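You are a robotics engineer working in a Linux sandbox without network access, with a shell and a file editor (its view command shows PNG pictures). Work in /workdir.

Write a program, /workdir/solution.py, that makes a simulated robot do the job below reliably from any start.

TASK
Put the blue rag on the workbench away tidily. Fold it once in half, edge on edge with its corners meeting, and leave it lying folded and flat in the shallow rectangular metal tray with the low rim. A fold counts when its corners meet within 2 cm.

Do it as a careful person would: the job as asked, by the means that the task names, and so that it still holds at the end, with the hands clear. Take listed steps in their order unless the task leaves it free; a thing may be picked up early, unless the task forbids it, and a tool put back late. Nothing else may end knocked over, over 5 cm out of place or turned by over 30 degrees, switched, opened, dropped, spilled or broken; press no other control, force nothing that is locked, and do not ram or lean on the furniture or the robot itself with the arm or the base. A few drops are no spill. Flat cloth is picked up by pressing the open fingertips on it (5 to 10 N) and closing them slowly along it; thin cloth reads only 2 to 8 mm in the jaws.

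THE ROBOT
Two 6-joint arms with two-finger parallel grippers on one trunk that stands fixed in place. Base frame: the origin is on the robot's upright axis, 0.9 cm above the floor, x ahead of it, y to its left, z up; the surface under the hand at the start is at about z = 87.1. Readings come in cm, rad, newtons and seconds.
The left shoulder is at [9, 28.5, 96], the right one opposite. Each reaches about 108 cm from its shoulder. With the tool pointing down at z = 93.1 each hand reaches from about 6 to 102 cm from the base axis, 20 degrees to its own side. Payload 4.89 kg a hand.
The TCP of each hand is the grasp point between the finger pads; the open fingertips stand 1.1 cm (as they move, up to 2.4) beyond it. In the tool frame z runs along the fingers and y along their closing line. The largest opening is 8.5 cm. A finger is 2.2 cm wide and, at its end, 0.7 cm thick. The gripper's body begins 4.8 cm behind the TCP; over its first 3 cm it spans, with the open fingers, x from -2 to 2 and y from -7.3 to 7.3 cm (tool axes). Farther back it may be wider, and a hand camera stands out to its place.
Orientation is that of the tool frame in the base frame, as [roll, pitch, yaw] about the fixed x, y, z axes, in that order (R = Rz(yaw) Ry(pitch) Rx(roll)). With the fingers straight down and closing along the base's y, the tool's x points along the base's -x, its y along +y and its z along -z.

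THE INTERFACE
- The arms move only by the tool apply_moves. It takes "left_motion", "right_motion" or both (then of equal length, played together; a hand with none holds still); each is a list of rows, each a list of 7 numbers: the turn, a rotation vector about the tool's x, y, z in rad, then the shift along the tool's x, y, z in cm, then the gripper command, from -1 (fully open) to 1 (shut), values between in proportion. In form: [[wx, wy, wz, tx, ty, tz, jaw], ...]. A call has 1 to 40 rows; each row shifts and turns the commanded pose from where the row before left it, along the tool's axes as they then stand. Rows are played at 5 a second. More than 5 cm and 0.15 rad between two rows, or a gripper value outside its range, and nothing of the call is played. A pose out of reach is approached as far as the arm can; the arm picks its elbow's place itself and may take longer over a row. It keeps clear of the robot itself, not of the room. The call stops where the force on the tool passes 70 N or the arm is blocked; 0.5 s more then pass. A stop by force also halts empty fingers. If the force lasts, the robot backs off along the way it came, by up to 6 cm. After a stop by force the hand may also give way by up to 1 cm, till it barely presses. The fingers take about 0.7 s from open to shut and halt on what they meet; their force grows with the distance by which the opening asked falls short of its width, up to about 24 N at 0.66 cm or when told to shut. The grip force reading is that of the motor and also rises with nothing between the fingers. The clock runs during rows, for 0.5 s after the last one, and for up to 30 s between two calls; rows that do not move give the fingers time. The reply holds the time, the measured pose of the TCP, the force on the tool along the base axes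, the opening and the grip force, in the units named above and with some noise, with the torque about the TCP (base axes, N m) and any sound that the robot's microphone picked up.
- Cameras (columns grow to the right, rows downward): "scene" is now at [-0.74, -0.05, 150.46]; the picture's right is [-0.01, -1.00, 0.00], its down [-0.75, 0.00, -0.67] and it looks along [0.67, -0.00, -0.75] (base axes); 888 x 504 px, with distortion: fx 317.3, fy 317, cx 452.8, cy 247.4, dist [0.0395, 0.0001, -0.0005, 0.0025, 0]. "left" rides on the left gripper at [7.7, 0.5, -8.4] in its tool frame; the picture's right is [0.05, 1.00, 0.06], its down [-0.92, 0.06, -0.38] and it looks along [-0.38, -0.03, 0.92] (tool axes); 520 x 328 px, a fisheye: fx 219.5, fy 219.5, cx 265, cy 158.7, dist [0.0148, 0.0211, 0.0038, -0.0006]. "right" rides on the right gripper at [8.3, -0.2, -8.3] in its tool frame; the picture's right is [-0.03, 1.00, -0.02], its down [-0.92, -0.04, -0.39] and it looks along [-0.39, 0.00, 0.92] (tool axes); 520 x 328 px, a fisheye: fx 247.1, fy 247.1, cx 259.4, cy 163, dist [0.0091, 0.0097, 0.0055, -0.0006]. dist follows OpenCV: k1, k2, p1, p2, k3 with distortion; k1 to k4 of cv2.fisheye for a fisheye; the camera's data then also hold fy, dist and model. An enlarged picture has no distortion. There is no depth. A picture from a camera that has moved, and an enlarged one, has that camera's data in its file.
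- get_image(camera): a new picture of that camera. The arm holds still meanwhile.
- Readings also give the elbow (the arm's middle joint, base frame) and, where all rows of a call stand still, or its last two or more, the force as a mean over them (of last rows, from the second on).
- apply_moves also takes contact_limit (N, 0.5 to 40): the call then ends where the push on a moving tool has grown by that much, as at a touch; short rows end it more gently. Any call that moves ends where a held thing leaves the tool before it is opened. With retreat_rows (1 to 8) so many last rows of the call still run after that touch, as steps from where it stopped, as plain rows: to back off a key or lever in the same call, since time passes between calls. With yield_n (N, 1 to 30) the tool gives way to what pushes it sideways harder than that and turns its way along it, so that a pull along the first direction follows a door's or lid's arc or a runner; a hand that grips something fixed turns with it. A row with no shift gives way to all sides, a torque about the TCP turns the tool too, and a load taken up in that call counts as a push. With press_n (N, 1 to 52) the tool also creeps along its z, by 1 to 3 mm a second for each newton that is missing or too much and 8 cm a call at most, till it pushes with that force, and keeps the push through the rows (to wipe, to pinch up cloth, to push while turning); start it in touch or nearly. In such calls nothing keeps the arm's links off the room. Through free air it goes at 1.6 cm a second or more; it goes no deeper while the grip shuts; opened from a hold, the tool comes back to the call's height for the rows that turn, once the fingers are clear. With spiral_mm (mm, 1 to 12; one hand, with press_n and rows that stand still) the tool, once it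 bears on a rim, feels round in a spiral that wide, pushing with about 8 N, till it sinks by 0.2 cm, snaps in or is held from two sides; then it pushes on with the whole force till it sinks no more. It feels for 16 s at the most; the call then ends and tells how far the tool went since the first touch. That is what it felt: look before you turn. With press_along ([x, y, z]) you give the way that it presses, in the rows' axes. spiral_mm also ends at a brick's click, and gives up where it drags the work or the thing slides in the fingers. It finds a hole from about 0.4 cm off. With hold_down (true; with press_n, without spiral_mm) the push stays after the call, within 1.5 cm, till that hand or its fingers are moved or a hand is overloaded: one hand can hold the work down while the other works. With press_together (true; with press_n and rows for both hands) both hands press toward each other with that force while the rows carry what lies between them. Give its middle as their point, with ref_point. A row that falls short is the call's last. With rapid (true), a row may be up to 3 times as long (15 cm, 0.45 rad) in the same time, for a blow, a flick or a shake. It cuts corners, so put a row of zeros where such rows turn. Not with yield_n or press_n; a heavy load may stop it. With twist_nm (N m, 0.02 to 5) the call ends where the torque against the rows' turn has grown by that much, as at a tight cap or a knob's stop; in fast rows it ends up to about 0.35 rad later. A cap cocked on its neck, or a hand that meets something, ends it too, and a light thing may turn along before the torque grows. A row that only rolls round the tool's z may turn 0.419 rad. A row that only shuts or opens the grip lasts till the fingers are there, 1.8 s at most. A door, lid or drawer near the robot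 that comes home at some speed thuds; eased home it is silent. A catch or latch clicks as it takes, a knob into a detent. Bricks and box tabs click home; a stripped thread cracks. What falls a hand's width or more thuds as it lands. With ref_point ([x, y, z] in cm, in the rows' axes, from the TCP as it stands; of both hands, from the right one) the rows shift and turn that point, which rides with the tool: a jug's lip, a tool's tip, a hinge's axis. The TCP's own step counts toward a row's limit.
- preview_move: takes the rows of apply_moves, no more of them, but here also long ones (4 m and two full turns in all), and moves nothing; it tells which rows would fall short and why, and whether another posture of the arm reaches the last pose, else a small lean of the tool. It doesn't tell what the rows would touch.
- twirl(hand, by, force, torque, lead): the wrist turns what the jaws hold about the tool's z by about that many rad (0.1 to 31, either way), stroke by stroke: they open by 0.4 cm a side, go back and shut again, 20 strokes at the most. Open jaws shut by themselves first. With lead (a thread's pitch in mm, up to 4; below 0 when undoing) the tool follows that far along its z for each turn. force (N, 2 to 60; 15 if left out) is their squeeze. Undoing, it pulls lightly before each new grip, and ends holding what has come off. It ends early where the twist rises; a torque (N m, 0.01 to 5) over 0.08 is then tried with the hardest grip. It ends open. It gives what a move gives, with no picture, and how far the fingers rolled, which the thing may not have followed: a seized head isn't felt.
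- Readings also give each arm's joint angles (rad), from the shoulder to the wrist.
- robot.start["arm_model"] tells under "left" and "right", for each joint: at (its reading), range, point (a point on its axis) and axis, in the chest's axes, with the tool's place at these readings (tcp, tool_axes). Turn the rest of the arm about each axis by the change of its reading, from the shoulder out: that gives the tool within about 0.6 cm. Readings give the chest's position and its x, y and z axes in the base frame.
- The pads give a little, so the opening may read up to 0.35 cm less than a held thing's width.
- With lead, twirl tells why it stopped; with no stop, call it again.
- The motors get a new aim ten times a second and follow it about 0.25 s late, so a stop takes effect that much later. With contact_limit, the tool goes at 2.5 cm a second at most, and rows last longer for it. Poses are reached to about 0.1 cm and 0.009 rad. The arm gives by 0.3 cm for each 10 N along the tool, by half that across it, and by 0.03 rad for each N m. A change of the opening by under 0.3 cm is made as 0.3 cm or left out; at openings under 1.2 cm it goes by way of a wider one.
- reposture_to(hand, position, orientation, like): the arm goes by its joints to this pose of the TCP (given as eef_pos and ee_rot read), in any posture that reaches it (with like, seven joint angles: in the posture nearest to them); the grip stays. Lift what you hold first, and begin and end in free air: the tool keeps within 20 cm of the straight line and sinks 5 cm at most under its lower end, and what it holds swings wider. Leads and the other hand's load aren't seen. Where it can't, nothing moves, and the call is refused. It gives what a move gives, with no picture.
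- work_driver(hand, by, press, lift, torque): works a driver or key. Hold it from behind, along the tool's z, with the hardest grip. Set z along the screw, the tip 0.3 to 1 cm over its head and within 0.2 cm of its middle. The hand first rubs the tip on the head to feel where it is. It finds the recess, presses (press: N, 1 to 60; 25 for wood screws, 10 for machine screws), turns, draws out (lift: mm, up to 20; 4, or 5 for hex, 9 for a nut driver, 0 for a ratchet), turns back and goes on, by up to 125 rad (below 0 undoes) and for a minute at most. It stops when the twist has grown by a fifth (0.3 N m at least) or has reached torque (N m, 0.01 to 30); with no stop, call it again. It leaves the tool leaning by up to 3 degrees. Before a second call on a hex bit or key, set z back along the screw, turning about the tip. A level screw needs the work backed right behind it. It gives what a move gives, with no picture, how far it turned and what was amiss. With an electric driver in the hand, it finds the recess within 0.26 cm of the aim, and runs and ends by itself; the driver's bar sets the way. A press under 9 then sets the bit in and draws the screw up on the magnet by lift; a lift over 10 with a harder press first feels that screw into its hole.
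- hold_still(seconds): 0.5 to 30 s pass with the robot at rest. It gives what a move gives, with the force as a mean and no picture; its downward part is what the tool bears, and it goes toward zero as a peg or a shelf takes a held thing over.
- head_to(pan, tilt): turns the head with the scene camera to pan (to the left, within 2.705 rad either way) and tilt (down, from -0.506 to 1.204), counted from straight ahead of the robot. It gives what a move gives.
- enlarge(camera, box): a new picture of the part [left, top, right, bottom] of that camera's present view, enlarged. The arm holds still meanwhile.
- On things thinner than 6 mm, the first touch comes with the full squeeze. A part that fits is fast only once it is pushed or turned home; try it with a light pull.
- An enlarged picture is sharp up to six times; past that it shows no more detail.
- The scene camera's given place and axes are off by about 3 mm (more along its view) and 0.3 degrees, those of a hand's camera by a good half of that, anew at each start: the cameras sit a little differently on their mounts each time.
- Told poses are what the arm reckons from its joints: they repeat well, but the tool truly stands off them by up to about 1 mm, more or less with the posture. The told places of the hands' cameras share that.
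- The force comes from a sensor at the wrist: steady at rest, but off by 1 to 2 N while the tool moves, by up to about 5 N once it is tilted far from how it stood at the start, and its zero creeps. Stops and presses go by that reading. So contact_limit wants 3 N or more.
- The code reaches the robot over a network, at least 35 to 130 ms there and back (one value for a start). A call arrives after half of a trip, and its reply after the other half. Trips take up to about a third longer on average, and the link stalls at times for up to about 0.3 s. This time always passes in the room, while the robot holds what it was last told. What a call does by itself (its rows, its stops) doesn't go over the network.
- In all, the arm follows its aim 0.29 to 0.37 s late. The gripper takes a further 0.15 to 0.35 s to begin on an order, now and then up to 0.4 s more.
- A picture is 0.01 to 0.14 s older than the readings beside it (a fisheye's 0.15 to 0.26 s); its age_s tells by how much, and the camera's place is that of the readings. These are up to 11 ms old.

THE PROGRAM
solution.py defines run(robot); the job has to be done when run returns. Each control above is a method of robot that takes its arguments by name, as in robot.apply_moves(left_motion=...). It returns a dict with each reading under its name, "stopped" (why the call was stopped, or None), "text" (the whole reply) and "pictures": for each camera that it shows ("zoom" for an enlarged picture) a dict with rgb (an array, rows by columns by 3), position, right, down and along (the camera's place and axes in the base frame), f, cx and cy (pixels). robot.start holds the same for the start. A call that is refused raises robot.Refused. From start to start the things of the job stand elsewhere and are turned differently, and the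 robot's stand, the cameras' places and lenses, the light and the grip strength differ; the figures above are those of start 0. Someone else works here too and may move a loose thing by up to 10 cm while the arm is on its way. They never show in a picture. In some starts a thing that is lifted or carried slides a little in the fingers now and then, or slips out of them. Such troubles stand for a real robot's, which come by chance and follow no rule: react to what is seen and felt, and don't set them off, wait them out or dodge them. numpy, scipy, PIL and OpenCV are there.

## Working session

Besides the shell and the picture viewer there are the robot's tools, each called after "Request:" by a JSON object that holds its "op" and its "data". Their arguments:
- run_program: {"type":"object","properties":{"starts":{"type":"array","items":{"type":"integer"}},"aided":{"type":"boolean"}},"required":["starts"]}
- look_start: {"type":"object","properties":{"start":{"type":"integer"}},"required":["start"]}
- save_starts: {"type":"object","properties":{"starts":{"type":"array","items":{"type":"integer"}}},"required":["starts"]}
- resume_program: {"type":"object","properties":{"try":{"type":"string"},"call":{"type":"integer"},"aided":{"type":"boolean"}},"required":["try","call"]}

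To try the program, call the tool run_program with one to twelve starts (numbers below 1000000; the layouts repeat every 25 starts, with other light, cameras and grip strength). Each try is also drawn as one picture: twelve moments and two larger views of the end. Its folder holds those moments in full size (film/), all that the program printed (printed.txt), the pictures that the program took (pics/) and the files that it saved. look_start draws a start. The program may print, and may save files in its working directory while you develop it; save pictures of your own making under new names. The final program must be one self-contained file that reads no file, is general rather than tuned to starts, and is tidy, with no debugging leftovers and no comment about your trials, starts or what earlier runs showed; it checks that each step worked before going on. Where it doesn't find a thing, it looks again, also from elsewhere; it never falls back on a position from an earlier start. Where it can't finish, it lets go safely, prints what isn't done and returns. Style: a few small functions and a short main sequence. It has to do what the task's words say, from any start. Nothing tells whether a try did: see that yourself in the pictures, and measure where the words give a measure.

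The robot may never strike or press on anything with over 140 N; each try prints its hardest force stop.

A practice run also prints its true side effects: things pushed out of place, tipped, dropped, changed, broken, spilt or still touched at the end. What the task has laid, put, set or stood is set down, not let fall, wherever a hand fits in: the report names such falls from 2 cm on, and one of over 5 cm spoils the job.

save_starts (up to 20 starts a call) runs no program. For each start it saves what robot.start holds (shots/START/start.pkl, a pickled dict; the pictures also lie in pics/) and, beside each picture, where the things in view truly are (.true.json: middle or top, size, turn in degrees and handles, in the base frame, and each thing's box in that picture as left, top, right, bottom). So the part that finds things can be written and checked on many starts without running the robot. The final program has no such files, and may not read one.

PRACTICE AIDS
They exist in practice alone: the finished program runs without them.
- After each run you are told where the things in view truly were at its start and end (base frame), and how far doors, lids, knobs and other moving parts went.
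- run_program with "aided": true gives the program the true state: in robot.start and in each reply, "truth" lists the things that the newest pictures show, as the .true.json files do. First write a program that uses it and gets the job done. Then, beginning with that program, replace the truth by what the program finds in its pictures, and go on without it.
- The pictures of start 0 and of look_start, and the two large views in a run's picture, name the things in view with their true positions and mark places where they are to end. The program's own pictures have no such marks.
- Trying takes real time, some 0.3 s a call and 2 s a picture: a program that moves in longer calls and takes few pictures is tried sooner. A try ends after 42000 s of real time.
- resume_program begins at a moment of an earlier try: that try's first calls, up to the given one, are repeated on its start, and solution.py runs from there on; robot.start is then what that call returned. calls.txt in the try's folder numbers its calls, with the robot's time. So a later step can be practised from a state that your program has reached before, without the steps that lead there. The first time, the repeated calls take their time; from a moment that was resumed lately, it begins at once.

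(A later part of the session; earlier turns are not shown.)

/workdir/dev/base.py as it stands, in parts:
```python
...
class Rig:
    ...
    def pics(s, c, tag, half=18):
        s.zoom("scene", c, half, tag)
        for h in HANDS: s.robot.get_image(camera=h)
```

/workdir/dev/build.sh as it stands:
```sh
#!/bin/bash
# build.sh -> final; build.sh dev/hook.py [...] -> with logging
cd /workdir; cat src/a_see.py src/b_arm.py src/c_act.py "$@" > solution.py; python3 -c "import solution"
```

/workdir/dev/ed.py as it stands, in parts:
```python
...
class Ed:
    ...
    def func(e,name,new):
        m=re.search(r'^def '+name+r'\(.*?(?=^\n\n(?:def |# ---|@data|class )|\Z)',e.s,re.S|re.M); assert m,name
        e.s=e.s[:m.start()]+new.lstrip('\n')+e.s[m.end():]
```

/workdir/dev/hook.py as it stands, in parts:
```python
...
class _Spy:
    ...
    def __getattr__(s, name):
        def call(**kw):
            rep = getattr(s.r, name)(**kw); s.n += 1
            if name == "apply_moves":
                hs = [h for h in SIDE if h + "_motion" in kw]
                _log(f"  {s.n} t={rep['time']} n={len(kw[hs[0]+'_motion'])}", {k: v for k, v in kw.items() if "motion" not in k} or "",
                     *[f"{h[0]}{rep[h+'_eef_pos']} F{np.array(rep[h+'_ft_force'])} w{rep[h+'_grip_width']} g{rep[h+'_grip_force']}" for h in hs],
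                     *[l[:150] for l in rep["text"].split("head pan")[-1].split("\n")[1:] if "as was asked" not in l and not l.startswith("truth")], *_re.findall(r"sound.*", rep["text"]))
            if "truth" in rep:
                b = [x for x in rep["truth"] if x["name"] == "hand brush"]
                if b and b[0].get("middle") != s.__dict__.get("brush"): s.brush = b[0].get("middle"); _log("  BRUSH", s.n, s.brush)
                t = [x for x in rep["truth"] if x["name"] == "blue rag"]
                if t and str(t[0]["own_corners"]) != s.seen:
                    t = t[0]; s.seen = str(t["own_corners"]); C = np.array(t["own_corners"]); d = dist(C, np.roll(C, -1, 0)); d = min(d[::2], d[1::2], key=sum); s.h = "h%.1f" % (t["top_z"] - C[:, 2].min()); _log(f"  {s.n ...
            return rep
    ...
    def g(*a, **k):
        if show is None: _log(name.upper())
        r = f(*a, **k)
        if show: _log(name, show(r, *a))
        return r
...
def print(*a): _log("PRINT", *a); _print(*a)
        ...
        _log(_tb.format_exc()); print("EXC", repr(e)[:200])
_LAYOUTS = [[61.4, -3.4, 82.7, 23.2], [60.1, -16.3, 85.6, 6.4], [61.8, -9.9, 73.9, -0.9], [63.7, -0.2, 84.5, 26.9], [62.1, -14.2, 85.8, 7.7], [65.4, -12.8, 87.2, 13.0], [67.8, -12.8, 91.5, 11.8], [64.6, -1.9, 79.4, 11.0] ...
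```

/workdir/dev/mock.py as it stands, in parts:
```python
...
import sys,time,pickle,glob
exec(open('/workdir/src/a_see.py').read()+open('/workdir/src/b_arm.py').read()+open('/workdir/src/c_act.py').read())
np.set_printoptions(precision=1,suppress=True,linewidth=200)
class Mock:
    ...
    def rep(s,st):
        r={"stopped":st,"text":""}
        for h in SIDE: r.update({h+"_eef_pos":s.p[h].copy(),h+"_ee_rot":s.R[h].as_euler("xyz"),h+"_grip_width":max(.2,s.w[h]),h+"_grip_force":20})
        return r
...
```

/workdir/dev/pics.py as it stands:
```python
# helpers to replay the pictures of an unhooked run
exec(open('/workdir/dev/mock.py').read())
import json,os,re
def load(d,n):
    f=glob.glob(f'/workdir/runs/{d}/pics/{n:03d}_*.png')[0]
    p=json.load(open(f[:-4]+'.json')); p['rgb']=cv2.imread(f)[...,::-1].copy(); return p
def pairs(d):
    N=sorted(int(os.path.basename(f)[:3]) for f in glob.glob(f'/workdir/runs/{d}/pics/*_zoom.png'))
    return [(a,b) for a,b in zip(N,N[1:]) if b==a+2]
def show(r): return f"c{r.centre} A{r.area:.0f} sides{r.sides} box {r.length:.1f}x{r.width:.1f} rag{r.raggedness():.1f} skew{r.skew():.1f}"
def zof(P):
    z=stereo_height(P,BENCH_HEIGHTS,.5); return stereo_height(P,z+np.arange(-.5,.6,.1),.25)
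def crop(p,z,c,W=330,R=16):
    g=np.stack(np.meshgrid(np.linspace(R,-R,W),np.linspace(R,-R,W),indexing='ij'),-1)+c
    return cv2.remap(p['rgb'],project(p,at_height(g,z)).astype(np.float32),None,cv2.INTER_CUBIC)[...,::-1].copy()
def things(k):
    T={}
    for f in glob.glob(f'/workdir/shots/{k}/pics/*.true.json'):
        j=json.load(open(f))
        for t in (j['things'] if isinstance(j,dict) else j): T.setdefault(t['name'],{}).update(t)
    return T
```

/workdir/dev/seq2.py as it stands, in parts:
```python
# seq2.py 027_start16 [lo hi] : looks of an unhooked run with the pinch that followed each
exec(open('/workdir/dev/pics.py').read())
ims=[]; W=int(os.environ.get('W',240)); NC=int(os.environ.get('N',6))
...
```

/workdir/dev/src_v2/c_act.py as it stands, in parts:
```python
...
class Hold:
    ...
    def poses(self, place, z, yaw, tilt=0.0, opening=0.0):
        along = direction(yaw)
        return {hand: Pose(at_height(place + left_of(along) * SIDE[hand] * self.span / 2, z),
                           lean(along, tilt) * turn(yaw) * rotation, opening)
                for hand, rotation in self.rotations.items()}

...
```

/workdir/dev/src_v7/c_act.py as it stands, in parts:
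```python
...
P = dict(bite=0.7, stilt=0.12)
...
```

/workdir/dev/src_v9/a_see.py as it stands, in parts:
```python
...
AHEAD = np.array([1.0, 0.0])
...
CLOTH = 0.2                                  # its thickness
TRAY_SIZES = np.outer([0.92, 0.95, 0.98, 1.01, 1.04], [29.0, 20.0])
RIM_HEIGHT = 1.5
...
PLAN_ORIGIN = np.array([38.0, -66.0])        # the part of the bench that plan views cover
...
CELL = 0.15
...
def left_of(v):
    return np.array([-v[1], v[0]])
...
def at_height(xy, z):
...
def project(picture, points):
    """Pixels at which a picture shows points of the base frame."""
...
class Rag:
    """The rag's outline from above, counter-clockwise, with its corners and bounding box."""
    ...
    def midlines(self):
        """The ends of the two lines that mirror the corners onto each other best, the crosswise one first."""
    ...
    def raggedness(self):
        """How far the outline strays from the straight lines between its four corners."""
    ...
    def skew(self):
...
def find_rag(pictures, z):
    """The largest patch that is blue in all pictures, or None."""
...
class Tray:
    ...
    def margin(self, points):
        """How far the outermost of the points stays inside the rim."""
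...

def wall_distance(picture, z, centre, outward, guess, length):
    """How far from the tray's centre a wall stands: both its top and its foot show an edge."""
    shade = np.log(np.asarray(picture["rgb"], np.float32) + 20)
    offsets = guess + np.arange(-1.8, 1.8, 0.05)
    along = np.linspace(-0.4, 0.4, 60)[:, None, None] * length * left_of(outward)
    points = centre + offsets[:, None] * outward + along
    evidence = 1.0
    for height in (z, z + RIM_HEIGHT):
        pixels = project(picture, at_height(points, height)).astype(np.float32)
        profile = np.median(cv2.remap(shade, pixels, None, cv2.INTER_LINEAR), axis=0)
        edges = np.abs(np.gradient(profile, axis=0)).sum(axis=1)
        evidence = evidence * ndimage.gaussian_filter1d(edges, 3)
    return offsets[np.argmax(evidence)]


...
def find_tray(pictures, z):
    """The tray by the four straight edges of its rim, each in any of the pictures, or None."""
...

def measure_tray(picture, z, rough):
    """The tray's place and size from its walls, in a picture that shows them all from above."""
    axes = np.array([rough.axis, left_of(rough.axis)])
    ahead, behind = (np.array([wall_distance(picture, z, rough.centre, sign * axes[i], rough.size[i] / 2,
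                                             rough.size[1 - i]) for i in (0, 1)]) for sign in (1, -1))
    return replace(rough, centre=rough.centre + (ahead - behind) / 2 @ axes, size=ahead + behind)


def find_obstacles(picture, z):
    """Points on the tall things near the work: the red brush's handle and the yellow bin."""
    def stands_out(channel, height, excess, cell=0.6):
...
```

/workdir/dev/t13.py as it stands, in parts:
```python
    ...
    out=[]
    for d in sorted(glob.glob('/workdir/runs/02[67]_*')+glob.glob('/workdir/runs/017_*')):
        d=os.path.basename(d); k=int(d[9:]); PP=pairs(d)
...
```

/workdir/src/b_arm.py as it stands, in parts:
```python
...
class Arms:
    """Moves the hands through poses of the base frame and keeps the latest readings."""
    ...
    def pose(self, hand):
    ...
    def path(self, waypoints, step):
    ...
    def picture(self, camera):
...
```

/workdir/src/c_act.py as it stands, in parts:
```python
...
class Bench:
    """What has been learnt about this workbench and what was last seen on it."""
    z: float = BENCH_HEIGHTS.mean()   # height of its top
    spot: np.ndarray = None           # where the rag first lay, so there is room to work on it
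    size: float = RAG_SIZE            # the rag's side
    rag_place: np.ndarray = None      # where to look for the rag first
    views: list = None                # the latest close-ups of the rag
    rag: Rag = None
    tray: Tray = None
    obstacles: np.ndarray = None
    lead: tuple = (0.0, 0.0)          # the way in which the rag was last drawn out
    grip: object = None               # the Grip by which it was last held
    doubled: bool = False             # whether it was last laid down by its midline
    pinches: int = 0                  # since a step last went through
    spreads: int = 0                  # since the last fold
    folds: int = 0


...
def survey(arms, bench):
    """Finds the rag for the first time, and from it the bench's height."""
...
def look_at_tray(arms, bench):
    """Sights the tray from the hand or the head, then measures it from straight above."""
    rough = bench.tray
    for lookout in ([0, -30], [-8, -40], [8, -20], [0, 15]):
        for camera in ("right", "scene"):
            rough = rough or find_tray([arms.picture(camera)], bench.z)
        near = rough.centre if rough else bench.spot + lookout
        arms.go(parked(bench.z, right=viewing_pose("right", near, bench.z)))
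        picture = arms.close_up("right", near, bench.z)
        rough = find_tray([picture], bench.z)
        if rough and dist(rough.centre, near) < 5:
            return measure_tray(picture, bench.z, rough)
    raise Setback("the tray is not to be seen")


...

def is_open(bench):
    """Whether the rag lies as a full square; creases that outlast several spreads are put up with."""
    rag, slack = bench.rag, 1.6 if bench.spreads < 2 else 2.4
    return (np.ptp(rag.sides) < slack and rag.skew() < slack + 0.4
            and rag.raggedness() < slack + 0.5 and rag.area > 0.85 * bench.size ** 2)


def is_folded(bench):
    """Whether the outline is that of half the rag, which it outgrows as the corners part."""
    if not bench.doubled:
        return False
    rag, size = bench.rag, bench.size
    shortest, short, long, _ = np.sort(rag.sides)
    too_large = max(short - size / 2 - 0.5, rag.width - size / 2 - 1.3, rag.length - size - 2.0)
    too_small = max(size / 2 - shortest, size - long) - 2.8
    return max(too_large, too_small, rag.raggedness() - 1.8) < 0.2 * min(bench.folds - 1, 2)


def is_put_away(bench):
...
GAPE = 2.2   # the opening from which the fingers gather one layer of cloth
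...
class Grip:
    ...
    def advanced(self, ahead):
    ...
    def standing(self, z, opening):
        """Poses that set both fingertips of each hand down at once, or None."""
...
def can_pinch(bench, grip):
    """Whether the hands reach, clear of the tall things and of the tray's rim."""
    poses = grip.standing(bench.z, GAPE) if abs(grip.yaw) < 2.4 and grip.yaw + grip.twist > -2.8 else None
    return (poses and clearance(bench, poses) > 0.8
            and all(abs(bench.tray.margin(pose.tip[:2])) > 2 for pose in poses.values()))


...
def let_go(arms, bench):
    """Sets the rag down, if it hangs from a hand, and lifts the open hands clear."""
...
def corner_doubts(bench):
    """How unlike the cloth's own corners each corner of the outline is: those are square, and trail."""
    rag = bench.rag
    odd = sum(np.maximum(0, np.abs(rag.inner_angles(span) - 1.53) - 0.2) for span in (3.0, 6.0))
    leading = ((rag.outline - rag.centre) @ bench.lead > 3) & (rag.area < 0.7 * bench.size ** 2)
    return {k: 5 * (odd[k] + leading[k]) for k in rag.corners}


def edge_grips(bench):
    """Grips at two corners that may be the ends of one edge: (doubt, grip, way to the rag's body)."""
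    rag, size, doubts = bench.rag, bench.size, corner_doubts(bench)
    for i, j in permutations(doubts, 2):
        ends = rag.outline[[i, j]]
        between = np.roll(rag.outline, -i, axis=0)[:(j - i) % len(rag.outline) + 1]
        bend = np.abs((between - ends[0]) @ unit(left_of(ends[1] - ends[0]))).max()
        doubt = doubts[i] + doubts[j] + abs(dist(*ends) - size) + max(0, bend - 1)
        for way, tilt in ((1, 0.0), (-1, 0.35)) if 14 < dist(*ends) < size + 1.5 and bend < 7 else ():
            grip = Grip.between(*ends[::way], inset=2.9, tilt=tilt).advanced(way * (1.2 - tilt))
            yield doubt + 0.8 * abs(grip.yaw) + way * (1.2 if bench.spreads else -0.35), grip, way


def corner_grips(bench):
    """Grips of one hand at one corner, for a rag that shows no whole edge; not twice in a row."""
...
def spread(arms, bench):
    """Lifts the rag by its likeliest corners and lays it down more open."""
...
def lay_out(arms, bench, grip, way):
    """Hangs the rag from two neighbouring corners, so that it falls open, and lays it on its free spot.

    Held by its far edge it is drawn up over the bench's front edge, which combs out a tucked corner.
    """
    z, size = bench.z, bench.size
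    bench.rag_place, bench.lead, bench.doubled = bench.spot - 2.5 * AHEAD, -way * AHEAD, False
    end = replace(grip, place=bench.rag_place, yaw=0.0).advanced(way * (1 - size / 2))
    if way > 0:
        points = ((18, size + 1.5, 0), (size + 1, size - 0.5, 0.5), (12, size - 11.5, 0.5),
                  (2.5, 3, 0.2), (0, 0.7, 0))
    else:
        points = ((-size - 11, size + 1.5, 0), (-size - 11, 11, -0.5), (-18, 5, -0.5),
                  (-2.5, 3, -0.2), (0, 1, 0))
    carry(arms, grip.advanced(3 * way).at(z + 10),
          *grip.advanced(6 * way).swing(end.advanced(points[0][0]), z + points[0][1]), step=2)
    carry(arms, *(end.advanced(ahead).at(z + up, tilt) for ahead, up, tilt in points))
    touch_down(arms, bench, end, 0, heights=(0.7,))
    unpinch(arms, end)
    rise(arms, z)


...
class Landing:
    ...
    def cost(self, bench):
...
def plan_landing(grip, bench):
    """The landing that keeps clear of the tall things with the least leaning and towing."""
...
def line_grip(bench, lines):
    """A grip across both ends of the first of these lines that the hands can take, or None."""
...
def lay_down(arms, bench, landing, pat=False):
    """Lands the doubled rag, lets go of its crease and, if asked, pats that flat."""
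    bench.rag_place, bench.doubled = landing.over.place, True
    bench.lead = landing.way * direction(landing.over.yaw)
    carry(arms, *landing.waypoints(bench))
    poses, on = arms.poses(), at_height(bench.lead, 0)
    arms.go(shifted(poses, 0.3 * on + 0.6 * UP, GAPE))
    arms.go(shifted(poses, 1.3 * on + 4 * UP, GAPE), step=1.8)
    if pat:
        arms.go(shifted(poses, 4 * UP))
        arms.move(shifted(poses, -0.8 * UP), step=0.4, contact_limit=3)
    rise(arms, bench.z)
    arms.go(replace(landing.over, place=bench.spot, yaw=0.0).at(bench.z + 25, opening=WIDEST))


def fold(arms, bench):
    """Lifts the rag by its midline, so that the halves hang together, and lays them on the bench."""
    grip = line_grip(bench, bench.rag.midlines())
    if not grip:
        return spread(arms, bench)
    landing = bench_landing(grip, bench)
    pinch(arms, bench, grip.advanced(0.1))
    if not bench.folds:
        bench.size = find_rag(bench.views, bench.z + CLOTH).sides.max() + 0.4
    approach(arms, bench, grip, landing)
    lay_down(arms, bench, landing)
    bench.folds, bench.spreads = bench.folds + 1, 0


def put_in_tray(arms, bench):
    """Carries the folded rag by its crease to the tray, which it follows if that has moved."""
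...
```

```bash
cd /workdir; python3 - <<'EOF'
import sys; sys.path.insert(0,'dev'); from ed import Ed
with Ed('src/a_see.py') as e:
    e.func('wall_distance','''
def wall_evidence(picture, z, centre, outward, distances, length):
    """How well a wall shows at these distances from the centre: by an edge at its top and at its foot."""
    shade = np.log(np.asarray(picture["rgb"], np.float32) + 20)
    offsets = np.arange(distances.min(), distances.max(), 0.05)
    along = np.linspace(-0.4, 0.4, 60)[:, None, None] * length * left_of(outward)
    points = centre + offsets[:, None] * outward + along
    evidence = 1.0
    for height in (z, z + RIM_HEIGHT):
        pixels = project(picture, at_height(points, height)).astype(np.float32)
        profile = np.median(cv2.remap(shade, pixels, None, cv2.INTER_LINEAR), axis=0)
        edges = np.abs(np.gradient(profile, axis=0)).sum(axis=1)
        evidence = evidence * ndimage.gaussian_filter1d(edges, 3)
    return np.interp(distances, offsets, evidence)
''')
    e.func('measure_tray','''
def measure_tray(picture, z, rough):
    """The tray's place and size from its walls, in a picture that shows them all from above."""
    axes = np.array([rough.axis, left_of(rough.axis)])
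    sizes, shifts = np.linspace(TRAY_SIZES[0], TRAY_SIZES[-1], 25), np.arange(-1.5, 1.5, 0.05)
    fits = np.prod([[wall_evidence(picture, z, rough.centre, sign * axes[i], sizes[:, [i]] / 2 + sign * shifts,
                                   rough.size[1 - i]) for i in (0, 1)] for sign in (1, -1)], axis=0)
    best = np.argmax(fits.max(axis=2).prod(axis=0))
    return replace(rough, centre=rough.centre + shifts[fits[:, best].argmax(axis=1)] @ axes, size=sizes[best])
''')
with Ed('src/c_act.py') as e:
    e.rep('''    doubled: bool = False             # whether it was last laid down by its midline
''','''    doubled: bool = False             # whether it lies in two layers, as it was laid by its midline
''')
    e.rep('''    folds: int = 0
''','''    landings: int = 0                 # of the doubled rag
''')
    e.func('look','''
def keep_spot_off_tray(bench):
    """Shifts the free spot sideways while a rag laid there would come too near the tray's rim."""
    away = np.array([0, np.copysign(1, bench.spot[1] - bench.tray.centre[1])])
    flank = bench.size * (np.linspace(-0.6 * AHEAD, 0.4 * AHEAD, 12) - away / 2)
    while max(map(bench.tray.margin, bench.spot + flank)) > -2.5:
        bench.spot = bench.spot + away / 2


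def look(arms, bench):
    if bench.spot is None:
        survey(arms, bench)
    bench.tray = look_at_tray(arms, bench)
    keep_spot_off_tray(bench)
    bench.obstacles = find_obstacles(arms.picture("right"), bench.z)
    bench.views = rag_pictures(arms, bench.rag_place, bench.z + CLOTH)
    bench.rag = find_rag(bench.views, bench.z + CLOTH)
    bench.rag_place = bench.rag.centre
    bench.doubled = bench.doubled and bench.rag.width < 0.7 * bench.size
''')
    e.func('is_open','''
def is_open(bench):
    """Whether the rag lies as a full square; creases that outlast spreading are put up with."""
    rag, slack = bench.rag, 0.9 + 0.7 * min(bench.spreads, 2)
    return (np.ptp(rag.sides) < slack and rag.skew() < slack + 0.4
            and rag.raggedness() < slack + 0.5 and rag.area > 0.85 * bench.size ** 2)
''')
    e.rep("    if not bench.doubled:\n        return False","    if not bench.doubled or bench.spreads:\n        return False")
    e.rep("< 0.2 * min(bench.folds - 1, 2)","< min(0.3 * (bench.landings - 1), 0.4)")
    e.rep('''            and all(abs(bench.tray.margin(pose.tip[:2])) > 2 for pose in poses.values()))''',
'''            and all(abs(bench.tray.margin(finger[:2])) > 1.7 for pose in poses.values()
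                    for finger in pose.tip + pose.rotation.apply([[0, 1.5, 0], [0, -1.5, 0]])))''')
    e.rep('''    """How unlike the cloth's own corners each corner of the outline is: those are square, and trail."""
    rag = bench.rag
''','''    """How unlike the cloth's own corners each corner of the outline is.

    Those are square, and they trail, unless the doubled rag was last drawn by both its hems.
    """
    rag, lead = bench.rag, np.negative(bench.lead) if bench.doubled and bench.spreads else bench.lead
''')
    e.rep("@ bench.lead > 3)","@ lead > 3)")
    e.rep('''    rag, size, doubts = bench.rag, bench.size, corner_doubts(bench)
''','''    rag, size, doubts = bench.rag, bench.size, corner_doubts(bench)
    bite = 0.3 + 0.3 * min(bench.pinches, 3) if bench.doubled else 1.2   # only the layer that sticks out
''')
    e.rep("advanced(way * (1.2 - tilt))","advanced(way * (bite - tilt))")
    e.rep("bench.rag_place, bench.lead, bench.doubled = bench.spot - 2.5 * AHEAD, -way * AHEAD, False","bench.rag_place, bench.lead = bench.spot - 2.5 * AHEAD, -way * AHEAD")
    e.rep("    bench.rag_place, bench.doubled = landing.over.place, True\n","    bench.rag_place, bench.doubled = landing.over.place, True\n    bench.landings, bench.spreads = bench.landings + 1, 0\n")
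    e.rep("    if not bench.folds:","    if not bench.landings:")
    e.rep("    bench.folds, bench.spreads = bench.folds + 1, 0\n","")
EOF
cat > dev/dry.py <<'EOF'
# replays the first look of all 25 layouts, then runs every step on the kinematic mock
exec(open('dev/pics.py').read())
from multiprocessing import Pool
cv2.setNumThreads(1)
def one(d):
    global rag_pictures,spot_rag,look_at_tray,glimpse_tray
    d=os.path.basename(d); k=int(d[9:])%25; PP=pairs(d)
    N=sorted(int(os.path.basename(f)[:3]) for f in glob.glob(f'runs/{d}/pics/*_zoom.png')); n=[n for n in N if n not in np.ravel(PP)]
    second=[p for p in PP if p[0]>n[0]][0]; n=[i for i in n if i<second[0]][-1]
    rag_pictures=lambda *a:[load(d,i) for i in second]; spot_rag=lambda *a:None
    look_at_tray=lambda a,b:measure_tray(load(d,n),b.z,find_tray([load(d,n)],b.z)); Arms.picture=lambda *a:load(d,n+1); glimpse_tray=lambda *a:None
    m=Mock(88); a=Arms(m); b=Bench(); look(a,b); m.z=b.z; rag=b.rag; t0=time.time()
    head=f'{k} ptp {np.ptp(rag.sides):.2f} open {int(is_open(b))} shift {b.spot[1]-(rag.outline[:,1].min()+rag.outline[:,1].max())/2:.1f}'
    def rim(g):
        p=g.standing(b.z,GAPE); return p and round(min(abs(b.tray.margin(f[:2])) for q in p.values() for f in q.tip+q.rotation.apply([[0,1.5,0],[0,-1.5,0]])),1)
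    if is_open(b): g=line_grip(b,rag.midlines()); G=(round(g.yaw,1),round(g.span,1),rim(g))
    else: G=[(round(g[0],1),round(g[1].yaw,1),g[2],rim(g[1]),int(bool(can_pinch(b,g[1])))) for g in sorted([*edge_grips(b),*corner_grips(b)],key=lambda g:g[0])[:3]]
    try:
        if not is_open(b): spread(a,b); rag.quad=b.spot+np.array([[-14.7,-11.7],[8.7,-11.7],[8.7,11.7],[-14.7,11.7]])
        l=plan_landing(line_grip(b,rag.midlines()),b)
        fold(a,b); b.size=24; b.rag=Rag(((b.spot+np.array([[-12,-11.7],[-.3,-11.7],[-.3,11.7],[-12,11.7],[-12,-11.4]])-PLAN_ORIGIN)/CELL).astype(np.int32)[:,None])
        assert is_folded(b); put_in_tray(a,b); is_put_away(b); spread(a,b); spread(a,b); a.openings['left']=0; let_go(a,b); r=f'ok way {l.way} aside {l.aside} cost {l.cost(b):.1f}'
    except Setback as e: r=repr(e)
    return k,' '.join(map(str,(head,str(G).replace('np.float64','').replace('(','').replace(')','').replace(',',''),r,round(m.worst,1))))
with Pool(min(8,os.cpu_count())) as p:
    for k,s in sorted(p.map(one,glob.glob('runs/02[67]_*')+['runs/017_start109'])): print(s)
EOF
time OMP_NUM_THREADS=1 OPENBLAS_NUM_THREADS=1 python3 dev/dry.py
```

```text
0 ptp 0.48 open 1 shift 0.1 0.1 19.6 12.9 ok way -1 aside 4.5 cost 1.0 -0.1
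1 ptp 0.34 open 1 shift -0.0 -0.1 19.6 10.3 ok way -1 aside 4.5 cost 1.1 -0.1
2 ptp 14.46 open 0 shift 0.5 [0.1 0.0 1 2.9 1 2.0 1.7 1 3.6 1 2.6 -1.5 -1 3.3 1] ok way -1 aside 4.5 cost 0.8 -0.0
3 ptp 0.11 open 1 shift 0.1 0.1 19.7 11.0 ok way -1 aside 4.5 cost 0.9 -0.3
4 ptp 5.87 open 0 shift -0.0 [-0.1 0.0 1 6.1 1 2.9 -1.7 1 23.3 1 3.1 -3.1 -1 None 0] ok way -1 aside 4.5 cost 1.2 -0.0
5 ptp 15.05 open 0 shift 0.0 [0.3 0.1 1 5.0 1 2.0 -1.5 1 26.6 1 2.8 1.6 -1 26.9 1] ok way 1 aside 0.0 cost 0.5 -0.2
6 ptp 0.19 open 1 shift 0.0 0.0 19.3 6.6 ok way 1 aside 0.0 cost 0.5 -0.3
7 ptp 11.17 open 0 shift 0.0 [0.2 0.1 1 12.2 1 1.7 1.7 1 13.1 1 2.2 -1.4 -1 12.7 1] ok way -1 aside 1.5 cost 0.7 -0.3
8 ptp 0.51 open 1 shift 0.1 0.1 19.7 7.6 ok way -1 aside 4.5 cost 1.0 -0.3
9 ptp 0.46 open 1 shift 0.5 0.0 19.3 4.6 ok way 1 aside 0.0 cost 0.3 -0.2
10 ptp 3.96 open 0 shift 0.0 [0.2 0.2 1 10.4 1 1.3 0.3 -1 14.7 1 2.1 1.9 1 None 0] ok way -1 aside 4.5 cost 1.3 -0.2
11 ptp 0.44 open 1 shift 0.0 -0.0 19.4 7.2 ok way -1 aside 0.0 cost 0.7 -0.0
12 ptp 5.66 open 0 shift 0.0 [0.8 -0.0 -1 14.7 1 1.5 1.5 1 7.2 1 2.2 -1.6 -1 6.8 1] ok way -1 aside 0.0 cost 0.2 -0.1
13 ptp 11.38 open 0 shift -0.1 [0.4 -0.1 1 3.4 1 2.1 -1.7 1 23.6 1 2.6 1.5 -1 23.9 1] ok way 1 aside 0.0 cost 0.6 -0.2
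14 ptp 11.26 open 0 shift 0.0 [0.2 -0.0 1 9.7 1 3.4 3.1 -1 None 0 4.8 -1.8 1 21.7 1] ok way -1 aside 3.0 cost 1.1 -0.2
15 ptp 0.56 open 1 shift 0.0 0.1 19.5 10.3 ok way -1 aside 0.0 cost 0.7 -0.0
16 ptp 1.10 open 0 shift 0.1 [0.1 0.2 1 5.5 1 1.5 0.2 -1 13.9 1 1.8 1.8 1 6.0 1] ok way 1 aside 0.0 cost 0.1 -0.2
17 ptp 1.73 open 0 shift 3.0 [-0.1 -0.1 1 1.1 0 1.6 -0.1 -1 3.9 1 1.7 -1.7 1 23.4 1] ok way 1 aside 0.0 cost 0.3 -0.2
18 ptp 0.31 open 1 shift 1.0 -0.0 19.6 3.9 ok way 1 aside 0.0 cost 0.3 -0.2
19 ptp 6.34 open 0 shift -0.1 [0.4 0.1 1 3.8 1 1.7 1.7 1 4.7 1 2.1 -1.4 -1 4.3 1] ok way 1 aside 0.0 cost 0.2 -0.2
20 ptp 0.28 open 1 shift 0.0 -0.1 19.5 13.4 ok way -1 aside 0.0 cost 0.3 -0.3
21 ptp 0.91 open 0 shift 0.0 [0.2 0.1 1 8.0 1 1.1 0.1 -1 10.2 1 1.9 1.7 1 8.8 1] ok way -1 aside 4.5 cost 1.0 -0.0
22 ptp 2.73 open 0 shift 0.0 [0.3 0.1 1 5.0 1 0.8 0.0 -1 9.4 1 1.7 -1.5 1 25.7 1] ok way -1 aside 3.0 cost 0.8 -0.1
23 ptp 9.15 open 0 shift 0.1 [1.1 0.2 -1 8.7 1 1.7 -1.4 1 22.9 1 2.7 -3.0 1 None 0] ok way 1 aside 0.0 cost 0.0 -0.2
24 ptp 0.77 open 1 shift 0.5 0.1 19.4 4.9 ok way 1 aside 0.0 cost 0.4 -0.2
real	1m39.519s
user	3m12.111s
sys	0m2.053s
```

```bash
cd /workdir; python3 - <<'EOF'
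exec(open('/workdir/dev/pics.py').read())
import sys; sys.path.insert(0,'dev'); from ed import Ed
with Ed('src/c_act.py') as e:
    e.rep("0.9 + 0.7 * min(bench.spreads, 2)","0.75 + 0.8 * min(bench.spreads, 2)")
L=[np.array(things(k)['blue rag']['own_corners'])[[0,2],:2].ravel().tolist() for k in range(25)]
s=open('dev/hook.py').read(); s=s[:s.index('_LAYOUTS = [[')]+f'_LAYOUTS = {L}\nP = {{}}\n'; open('dev/hook.py','w').write(s)
EOF
cat > dev/var_bias.py <<'EOF'

# first fold is made wrong on purpose: (left, right) offsets of the pinch
VAR = {0: dict(off=(1.3, 1.3)), 1: dict(off=(-1.3, -1.3)), 3: dict(off=(1.4, 0)), 8: dict(off=(0, -1.4)),
       6: dict(off=(1.3, 1.3)), 9: dict(off=(-1.3, -1.3)), 18: dict(off=(0, 1.4)), 24: dict(off=(-1.4, 0))}
_pinch2 = pinch
def pinch(arms, bench, g):
    if g.twist and not bench.landings and "off" in P:
        l, r = P["off"]; g = replace(g.advanced((l + r) / 2), yaw=g.yaw + (r - l) / g.span)
    _pinch2(arms, bench, g)
EOF
dev/build.sh dev/hook.py dev/var_bias.py && echo built; cat dev/l.sh dev/st.sh
```

```text
built
#!/bin/bash
# l.sh NNN : short logs of a run
for d in /workdir/runs/$1_start${2:-*}; do echo "== ${d##*/}"; grep -v "^  File\|^    \|^rag_pictures\|^Traceback\|^$\|^FOLD\|^SPREAD" $d/log.txt | awk '!/^  [0-9]+ t=/ || /stopped|sound/' | awk '/TRUE/{t=$0; next} /^misfit/{m=m" "$2; t=""; next} /^find_tray/{f=f" "$NF; next} {if(t&&n++)print t; t=""; print} END{print "misfit" m " tray" f}' | cut -c1-200; done
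#!/bin/bash
# st.sh NNN: per end [near half longer by, near half further left by, distance]
for d in /workdir/runs/$1_start${2:-*}; do f=$d/log.txt; echo "${d##*_start} $(grep -o '^VAR.*\|^SPREAD\|^STAT.*\|^GRIP.*\|way.*aside [-0-9.]*\|^PRINT.*' $f | sed 's/STAT/|/; s/GRIP/g/; s/VAR [0-9]*//' | tr -s ' ' | tr '\n' ' ') $(grep '^look c' $f | tail -1 | grep -o 'box.*rag[0-9.]*\|margin [-0-9.]*' | tr '\n' ' ')"; done
```

Request:
{"op": "run_program", "data": {"starts": [316,317,321,300,301,303,306,308,309,318,324], "aided": true}}

```text
start 316: the program ran to its end; ended at 142 s after 90 calls; force stops 0; side effects: none; picture: runs/029_start316/film.png
truly, at the start (base frame, cm): blue rag middle [71.7, 14.0, 88.5], its own corners [[62.2, -0.6, 88.4], [85.5, 4.6, 88.4], [80.2, 27.6, 88.4], [58.0, 23.1, 88.5]], 99% lying open; hatch lid pan top [65.2, -19.9, 88.5], turned 79.0 degrees; hatch lid pan middle [65.2, -19.9, 89.1], turned 79.0 degrees; sander switch middle [75.0, 58.2, 92.6], turned to -0.0 degrees (shut 0.0, open 36.0); rough welded bracket middle [58.1, 55.2, 89.0], turned 16.0 degrees; sanding disc middle [85.4, 60.2, 100.8], turned to 0.0 degrees (shut 0.0, open 360.0); parts scale middle [95.1, 32.5, 89.2], turned -24.0 degrees; rough welded bracket middle [58.8, 72.4, 89.0], turned 58.0 degrees; parts scale tare button middle [96.5, 22.4, 90.2], slid to -0.0 (shut 0.0, open 0.2); right workbench drawer middle [76.6, 13.6, 74.5], slid to 0.0 (shut 0.0, open 38.5)
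truly, at the end (base frame, cm): blue rag middle [64.7, -20.2, 89.0], its own corners [[57.0, -31.3, 89.0], [57.1, -31.0, 88.9], [61.5, -7.7, 89.0], [61.0, -8.4, 89.1]], 52% lying open; hatch lid pan top [65.2, -19.9, 88.5], turned 79.0 degrees; hatch lid pan middle [65.2, -19.9, 89.1], turned 79.0 degrees
truly, parts that move: sander switch turns from 0 (shut) to 36 (open) degrees: -0 at the start, -0 to -0 on the way, -0 at the end; sanding disc turns from 0 (shut) to 360 (open) degrees: 0 at the start, 0 to 0 on the way, 0 at the end; parts scale tare button slides from 0 (shut) to 2 (open) mm: -0 at the start, -0 to -0 on the way, -0 at the end; right workbench drawer slides from 0 (shut) to 385 (open) mm: 0 at the start, 0 to 0 on the way, 0 at the end
The rag lies folded in the tray.

start 317: the program ran to its end; ended at 145 s after 87 calls; force stops 0; side effects: none; picture: runs/029_start317/film.png
truly, at the start (base frame, cm): blue rag middle [74.9, 0.5, 88.3], its own corners [[62.0, -11.1, 88.2], [84.5, -12.6, 88.3], [87.6, 10.9, 88.2], [63.8, 13.0, 88.3]], 100% lying open; hatch lid pan top [68.5, -26.4, 88.3], turned -95.0 degrees; hatch lid pan middle [68.5, -26.4, 88.9], turned -95.0 degrees; rough welded bracket middle [76.3, 41.5, 88.8], turned 35.0 degrees; sander switch middle [87.4, 43.8, 92.4], turned to -0.0 degrees (shut 0.0, open 36.0); rough welded bracket middle [70.2, 56.7, 88.8], turned -28.0 degrees; sanding disc middle [98.0, 43.6, 100.6], turned to 0.0 degrees (shut 0.0, open 360.0)
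truly, at the end (base frame, cm): blue rag middle [68.4, -26.6, 88.8], its own corners [[61.5, -38.7, 89.3], [61.9, -37.7, 89.2], [64.2, -14.6, 89.3], [63.6, -14.7, 89.6]], 52% lying open; hatch lid pan top [68.5, -26.4, 88.3], turned -95.0 degrees; hatch lid pan middle [68.5, -26.4, 88.9], turned -95.0 degrees
truly, parts that move: sander switch turns from 0 (shut) to 36 (open) degrees: -0 at the start, -0 to -0 on the way, -0 at the end; sanding disc turns from 0 (shut) to 360 (open) degrees: 0 at the start, 0 to 0 on the way, 0 at the end; parts scale tare button slides from 0 (shut) to 2 (open) mm: -0 at the start, -0 to -0 on the way, -0 at the end; right workbench drawer slides from 0 (shut) to 385 (open) mm: 0 at the start, 0 to 0 on the way, 0 at the end
The rag lies folded in the tray.

start 321: the program ran to its end; ended at 104 s after 65 calls; force stops 0; side effects: none; picture: runs/029_start321/film.png
truly, at the start (base frame, cm): blue rag middle [74.8, 3.8, 87.5], its own corners [[63.7, -9.5, 87.5], [87.5, -7.6, 87.5], [85.2, 16.3, 87.5], [62.0, 14.4, 87.5]], 100% lying open; hatch lid pan top [74.7, -27.0, 87.5], turned -1.0 degrees; hatch lid pan middle [74.7, -27.0, 88.2], turned -1.0 degrees; rough welded bracket middle [71.0, 44.6, 88.0], turned 76.0 degrees; hand brush middle [99.3, -16.9, 91.3], turned 6.0 degrees; sander switch middle [82.2, 47.9, 91.6], turned to -0.0 degrees (shut 0.0, open 36.0); right workbench drawer middle [79.8, 3.4, 73.5], slid to 0.0 (shut 0.0, open 38.5)
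truly, at the end (base frame, cm): blue rag middle [74.8, -26.5, 88.1], its own corners [[87.3, -21.0, 87.9], [87.3, -21.0, 88.0], [63.2, -20.7, 88.0], [63.2, -21.0, 87.9]], 52% lying open; hatch lid pan top [74.7, -27.0, 87.5], turned -1.0 degrees; hatch lid pan middle [74.7, -27.0, 88.2], turned -1.0 degrees; hand brush middle [99.3, -16.9, 91.3], turned 6.0 degrees
truly, parts that move: sander switch turns from 0 (shut) to 36 (open) degrees: -0 at the start, -0 to -0 on the way, -0 at the end; right workbench drawer slides from 0 (shut) to 385 (open) mm: 0 at the start, 0 to 0 on the way, 0 at the end; sanding disc turns from 0 (shut) to 360 (open) degrees: 0 at the start, 0 to 0 on the way, 0 at the end; parts scale tare button slides from 0 (shut) to 2 (open) mm: -0 at the start, -0 to -0 on the way, -0 at the end
The rag lies folded in the tray.

start 300: the program ran to its end; ended at 182 s after 108 calls; force stops 0; side effects: none; picture: runs/029_start300/film.png
truly, at the start (base frame, cm): blue rag middle [72.2, 10.3, 87.1], its own corners [[61.4, -3.4, 87.1], [85.2, -0.8, 87.2], [82.7, 23.2, 87.1], [58.9, 20.6, 87.2]], 100% lying open; hatch lid pan top [75.8, -22.5, 87.2], turned -3.0 degrees; hatch lid pan middle [75.8, -22.5, 87.9], turned -3.0 degrees; rough welded bracket middle [59.8, 48.4, 87.7], turned 4.0 degrees
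truly, at the end (base frame, cm): blue rag middle [75.7, -22.6, 87.7], its own corners [[88.0, -17.0, 87.7], [88.2, -17.4, 87.5], [64.1, -16.6, 87.5], [64.5, -16.8, 87.8]], 52% lying open; hatch lid pan top [75.8, -22.5, 87.2], turned -3.0 degrees; hatch lid pan middle [75.8, -22.5, 87.9], turned -3.0 degrees; hand brush middle [99.7, -14.1, 90.9], turned 7.0 degrees; parts bin middle [100.4, 1.1, 93.3], turned -90.0 degrees
truly, parts that move: parts scale tare button slides from 0 (shut) to 2 (open) mm: -0 at the start, -0 to -0 on the way, -0 at the end; sanding disc turns from 0 (shut) to 360 (open) degrees: 0 at the start, 0 to 0 on the way, 0 at the end; sander switch turns from 0 (shut) to 36 (open) degrees: -0 at the start, -0 to -0 on the way, -0 at the end; right workbench drawer slides from 0 (shut) to 385 (open) mm: 0 at the start, 0 to 0 on the way, 0 at the end
The rag lies folded in the tray.

start 301: the program ran to its end; ended at 313 s after 177 calls; force stops 0; side effects: none; picture: runs/029_start301/film.png
truly, at the start (base frame, cm): blue rag middle [73.1, -4.6, 88.0], its own corners [[60.1, -16.3, 88.0], [83.9, -17.7, 88.0], [85.6, 6.4, 88.0], [61.7, 7.8, 88.1]], 100% lying open; hatch lid pan top [70.7, -35.1, 88.1], turned -10.0 degrees; rough welded bracket middle [66.9, 36.2, 88.6], turned -19.0 degrees; rough welded bracket middle [77.5, 45.0, 88.6], turned 5.0 degrees; hatch lid pan middle [70.7, -35.1, 88.7], turned -10.0 degrees; sander switch middle [86.2, 38.3, 92.2], turned to -0.0 degrees (shut 0.0, open 36.0); sanding disc middle [96.8, 37.9, 100.4], turned to 0.0 degrees (shut 0.0, open 360.0)
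truly, at the end (base frame, cm): blue rag middle [70.1, -35.1, 88.8], its own corners [[59.1, -28.0, 88.8], [82.2, -30.8, 88.4], [81.8, -30.7, 88.6], [59.3, -27.8, 88.9]], 51% lying open; hatch lid pan top [70.7, -35.1, 88.1], turned -10.0 degrees; hatch lid pan middle [70.7, -35.1, 88.7], turned -10.0 degrees; hand brush middle [96.2, -31.0, 91.8], turned -2.0 degrees
truly, parts that move: sander switch turns from 0 (shut) to 36 (open) degrees: -0 at the start, -0 to -0 on the way, -0 at the end; sanding disc turns from 0 (shut) to 360 (open) degrees: 0 at the start, 0 to 0 on the way, 0 at the end; parts scale tare button slides from 0 (shut) to 2 (open) mm: -0 at the start, -0 to -0 on the way, -0 at the end; right workbench drawer slides from 0 (shut) to 385 (open) mm: 0 at the start, 0 to 0 on the way, 0 at the end
The rag lies folded in the tray.

start 303: the program ran to its end; ended at 117 s after 65 calls; force stops 0; side effects: none; picture: runs/029_start303/film.png
truly, at the start (base frame, cm): blue rag middle [74.3, 13.7, 89.0], its own corners [[63.7, -0.2, 89.0], [87.4, 2.9, 89.1], [84.5, 26.9, 89.0], [60.8, 23.7, 89.1]], 100% lying open; hatch lid pan top [78.0, -17.4, 89.1], turned 3.0 degrees; rough welded bracket middle [67.9, 53.4, 89.6], turned -12.0 degrees; hatch lid pan middle [78.0, -17.4, 89.8], turned 3.0 degrees
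truly, at the end (base frame, cm): blue rag middle [77.7, -17.3, 89.6], its own corners [[90.6, -10.8, 89.5], [88.7, -10.5, 89.5], [64.8, -13.9, 89.4], [66.6, -11.4, 89.4]], 53% lying open; hatch lid pan top [78.0, -17.4, 89.1], turned 3.0 degrees; hatch lid pan middle [78.0, -17.4, 89.8], turned 3.0 degrees; hand brush middle [102.0, -7.4, 92.8], turned 9.0 degrees
truly, parts that move: sanding disc turns from 0 (shut) to 360 (open) degrees: 0 at the start, 0 to 0 on the way, 0 at the end; sander switch turns from 0 (shut) to 36 (open) degrees: -0 at the start, -0 to -0 on the way, -0 at the end; parts scale tare button slides from 0 (shut) to 2 (open) mm: -0 at the start, -0 to -0 on the way, -0 at the end; right workbench drawer slides from 0 (shut) to 385 (open) mm: 0 at the start, 0 to 0 on the way, 0 at the end
The rag lies folded in the tray.

start 306: the program ran to its end; ended at 198 s after 107 calls; force stops 0; side effects: none; picture: runs/029_start306/film.png
truly, at the start (base frame, cm): blue rag middle [79.9, -0.1, 89.0], its own corners [[67.8, -12.8, 89.0], [91.7, -12.3, 89.1], [91.5, 11.8, 89.0], [67.6, 11.4, 89.1]], 100% lying open; hatch lid pan top [76.0, -33.2, 89.1], turned -74.0 degrees; hatch lid pan middle [76.0, -33.2, 89.8], turned -74.0 degrees; rough welded bracket middle [75.8, 39.1, 89.6], turned 35.0 degrees
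truly, at the end (base frame, cm): blue rag middle [75.3, -32.8, 89.7], its own corners [[73.1, -46.4, 89.6], [73.6, -46.1, 89.5], [66.7, -23.0, 89.8], [66.6, -23.5, 89.9]], 51% lying open; hatch lid pan top [76.0, -33.2, 89.1], turned -74.0 degrees; hatch lid pan middle [76.0, -33.2, 89.8], turned -74.0 degrees; hand brush middle [104.9, -28.0, 92.8], turned 2.0 degrees
truly, parts that move: sander switch turns from 0 (shut) to 36 (open) degrees: -0 at the start, -0 to -0 on the way, -0 at the end; sanding disc turns from 0 (shut) to 360 (open) degrees: 0 at the start, 0 to 0 on the way, 0 at the end; parts scale tare button slides from 0 (shut) to 2 (open) mm: -0 at the start, -0 to -0 on the way, -0 at the end; right workbench drawer slides from 0 (shut) to 385 (open) mm: 0 at the start, 0 to 0 on the way, 0 at the end
The rag lies folded in the tray.

start 308: the program ran to its end; ended at 102 s after 65 calls; force stops 0; side effects: none; picture: runs/029_start308/film.png
truly, at the start (base frame, cm): blue rag middle [78.8, 13.6, 88.1], its own corners [[68.2, -0.4, 88.1], [91.9, 2.7, 88.1], [89.0, 26.7, 88.1], [65.3, 23.7, 88.2]], 100% lying open; hatch lid pan top [83.1, -13.7, 88.2], turned 10.0 degrees; rough welded bracket middle [70.8, 51.0, 88.7], turned 75.0 degrees; hatch lid pan middle [83.1, -13.7, 88.8], turned 10.0 degrees; rough welded bracket middle [70.4, 67.2, 88.7], turned 46.0 degrees; sanding disc middle [94.1, 59.7, 100.5], turned to 0.0 degrees (shut 0.0, open 360.0); parts scale tare button middle [100.5, 30.6, 89.9], slid to -0.0 (shut 0.0, open 0.2)
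truly, at the end (base frame, cm): blue rag middle [82.7, -14.0, 88.7], its own corners [[94.7, -6.9, 88.5], [92.9, -5.2, 88.5], [69.5, -10.9, 88.5], [70.9, -10.8, 88.5]], 55% lying open; hatch lid pan top [83.1, -13.7, 88.2], turned 10.0 degrees; hatch lid pan middle [83.1, -13.7, 88.8], turned 10.0 degrees; hand brush middle [106.1, -3.5, 91.9], turned 8.0 degrees
truly, parts that move: sanding disc turns from 0 (shut) to 360 (open) degrees: 0 at the start, 0 to 0 on the way, 0 at the end; parts scale tare button slides from 0 (shut) to 2 (open) mm: -0 at the start, -0 to -0 on the way, -0 at the end; sander switch turns from 0 (shut) to 36 (open) degrees: -0 at the start, -0 to -0 on the way, -0 at the end; right workbench drawer slides from 0 (shut) to 385 (open) mm: 0 at the start, 0 to 0 on the way, 0 at the end
The rag lies folded in the tray.

start 309: the program ran to its end; ended at 208 s after 107 calls; force stops 0; side effects: none; picture: runs/029_start309/film.png
truly, at the start (base frame, cm): blue rag middle [78.0, 1.3, 87.8], its own corners [[65.9, -11.3, 87.8], [89.8, -11.0, 87.8], [89.6, 13.2, 87.8], [65.7, 12.8, 87.8]], 100% lying open; hatch lid pan top [73.4, -28.9, 87.9], turned -79.0 degrees; hatch lid pan middle [73.4, -28.9, 88.5], turned -79.0 degrees; rough welded bracket middle [70.4, 36.5, 88.3], turned 64.0 degrees
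truly, at the end (base frame, cm): blue rag middle [73.2, -29.7, 88.3], its own corners [[70.5, -43.4, 88.2], [70.4, -42.5, 88.4], [65.3, -19.6, 88.6], [65.0, -19.9, 88.2]], 52% lying open; hatch lid pan top [73.4, -28.9, 87.9], turned -79.0 degrees; hatch lid pan middle [73.4, -28.9, 88.5], turned -79.0 degrees; hand brush middle [103.0, -24.7, 91.6], turned 2.0 degrees
truly, parts that move: parts scale tare button slides from 0 (shut) to 2 (open) mm: -0 at the start, -0 to -0 on the way, -0 at the end; sanding disc turns from 0 (shut) to 360 (open) degrees: 0 at the start, 0 to 0 on the way, 0 at the end; sander switch turns from 0 (shut) to 36 (open) degrees: -0 at the start, -0 to -0 on the way, -0 at the end; right workbench drawer slides from 0 (shut) to 385 (open) mm: 0 at the start, 0 to 0 on the way, 0 at the end
The rag lies folded in the tray.

start 318: the program ran to its end; ended at 510 s after 310 calls; force stops 0; side effects: none; picture: runs/029_start318/film.png
truly, at the start (base frame, cm): blue rag middle [75.6, -6.5, 87.7], its own corners [[62.8, -18.5, 87.7], [86.7, -19.4, 87.7], [87.9, 4.7, 87.7], [64.0, 5.7, 87.7]], 100% lying open; hatch lid pan top [64.8, -35.0, 87.8], turned -88.0 degrees; hatch lid pan middle [64.8, -35.0, 88.4], turned -88.0 degrees; rough welded bracket middle [70.0, 38.2, 88.2], turned -10.0 degrees; rough welded bracket middle [73.3, 52.1, 88.2], turned 2.0 degrees; sander switch middle [87.9, 36.6, 91.9], turned to -0.0 degrees (shut 0.0, open 36.0); sanding disc middle [98.5, 36.4, 100.1], turned to 0.0 degrees (shut 0.0, open 360.0); hand brush middle [98.9, -36.2, 91.5], turned -1.0 degrees
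truly, at the end (base frame, cm): blue rag middle [64.9, -35.2, 88.2], its own corners [[59.7, -48.1, 88.2], [59.8, -47.4, 88.1], [59.0, -24.3, 88.3], [58.7, -24.6, 89.5]], 50% lying open; hatch lid pan top [64.8, -35.0, 87.8], turned -88.0 degrees; hatch lid pan middle [64.8, -35.0, 88.4], turned -88.0 degrees
truly, parts that move: sander switch turns from 0 (shut) to 36 (open) degrees: -0 at the start, -0 to -0 on the way, -0 at the end; sanding disc turns from 0 (shut) to 360 (open) degrees: 0 at the start, 0 to 0 on the way, 0 at the end; parts scale tare button slides from 0 (shut) to 2 (open) mm: -0 at the start, -0 to -0 on the way, -0 at the end; right workbench drawer slides from 0 (shut) to 385 (open) mm: 0 at the start, 0 to 0 on the way, 0 at the end
The rag lies folded in the tray.

start 324: the program ran to its end; ended at 642 s after 435 calls; force stops 0; side effects: none; picture: runs/029_start324/film.png
truly, at the start (base frame, cm): blue rag middle [79.3, 6.0, 87.4], its own corners [[67.8, -7.2, 87.4], [91.7, -5.8, 87.5], [90.4, 18.3, 87.4], [66.6, 16.9, 87.5]], 100% lying open; hatch lid pan top [78.4, -23.2, 87.5], turned -87.0 degrees; hatch lid pan middle [78.4, -23.2, 88.2], turned -87.0 degrees; rough welded bracket middle [75.8, 43.8, 88.0], turned -29.0 degrees; rough welded bracket middle [68.9, 58.4, 88.0], turned -13.0 degrees; sander switch middle [87.2, 50.1, 91.6], turned to -0.0 degrees (shut 0.0, open 36.0); sanding disc middle [97.7, 51.0, 99.9], turned to 0.0 degrees (shut 0.0, open 360.0)
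truly, at the end (base frame, cm): blue rag middle [82.2, 3.1, 87.8], its own corners [[78.4, -3.4, 88.1], [83.0, -8.4, 87.7], [69.1, 8.2, 87.8], [86.8, 17.8, 87.9]], 62% lying open; hatch lid pan top [78.4, -23.2, 87.5], turned -87.0 degrees; hatch lid pan middle [78.4, -23.2, 88.2], turned -87.0 degrees; parts scale tare button middle [101.4, 26.5, 89.3], slid to -0.0 (shut 0.0, open 0.2); hand brush middle [105.5, -19.5, 91.2], turned 5.0 degrees; parts bin middle [108.3, -1.8, 93.6], turned -103.0 degrees; rough welded bracket middle [75.8, 43.8, 88.0], turned -29.0 degrees; parts scale middle [110.6, 22.0, 88.3], turned -148.0 degrees; sanding disc middle [97.7, 51.0, 99.9], turned to 0.0 degrees (shut 0.0, open 360.0); sander switch middle [87.2, 50.1, 91.6], turned to -0.0 degrees (shut 0.0, open 36.0)
truly, parts that move: sander switch turns from 0 (shut) to 36 (open) degrees: -0 at the start, -0 to -0 on the way, -0 at the end; sanding disc turns from 0 (shut) to 360 (open) degrees: 0 at the start, 0 to 0 on the way, 0 at the end; parts scale tare button slides from 0 (shut) to 2 (open) mm: -0 at the start, -0 to -0 on the way, -0 at the end; right workbench drawer slides from 0 (shut) to 385 (open) mm: 0 at the start, 0 to 0 on the way, 0 at the end
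Not done: the rag is not lying folded in the tray.
```

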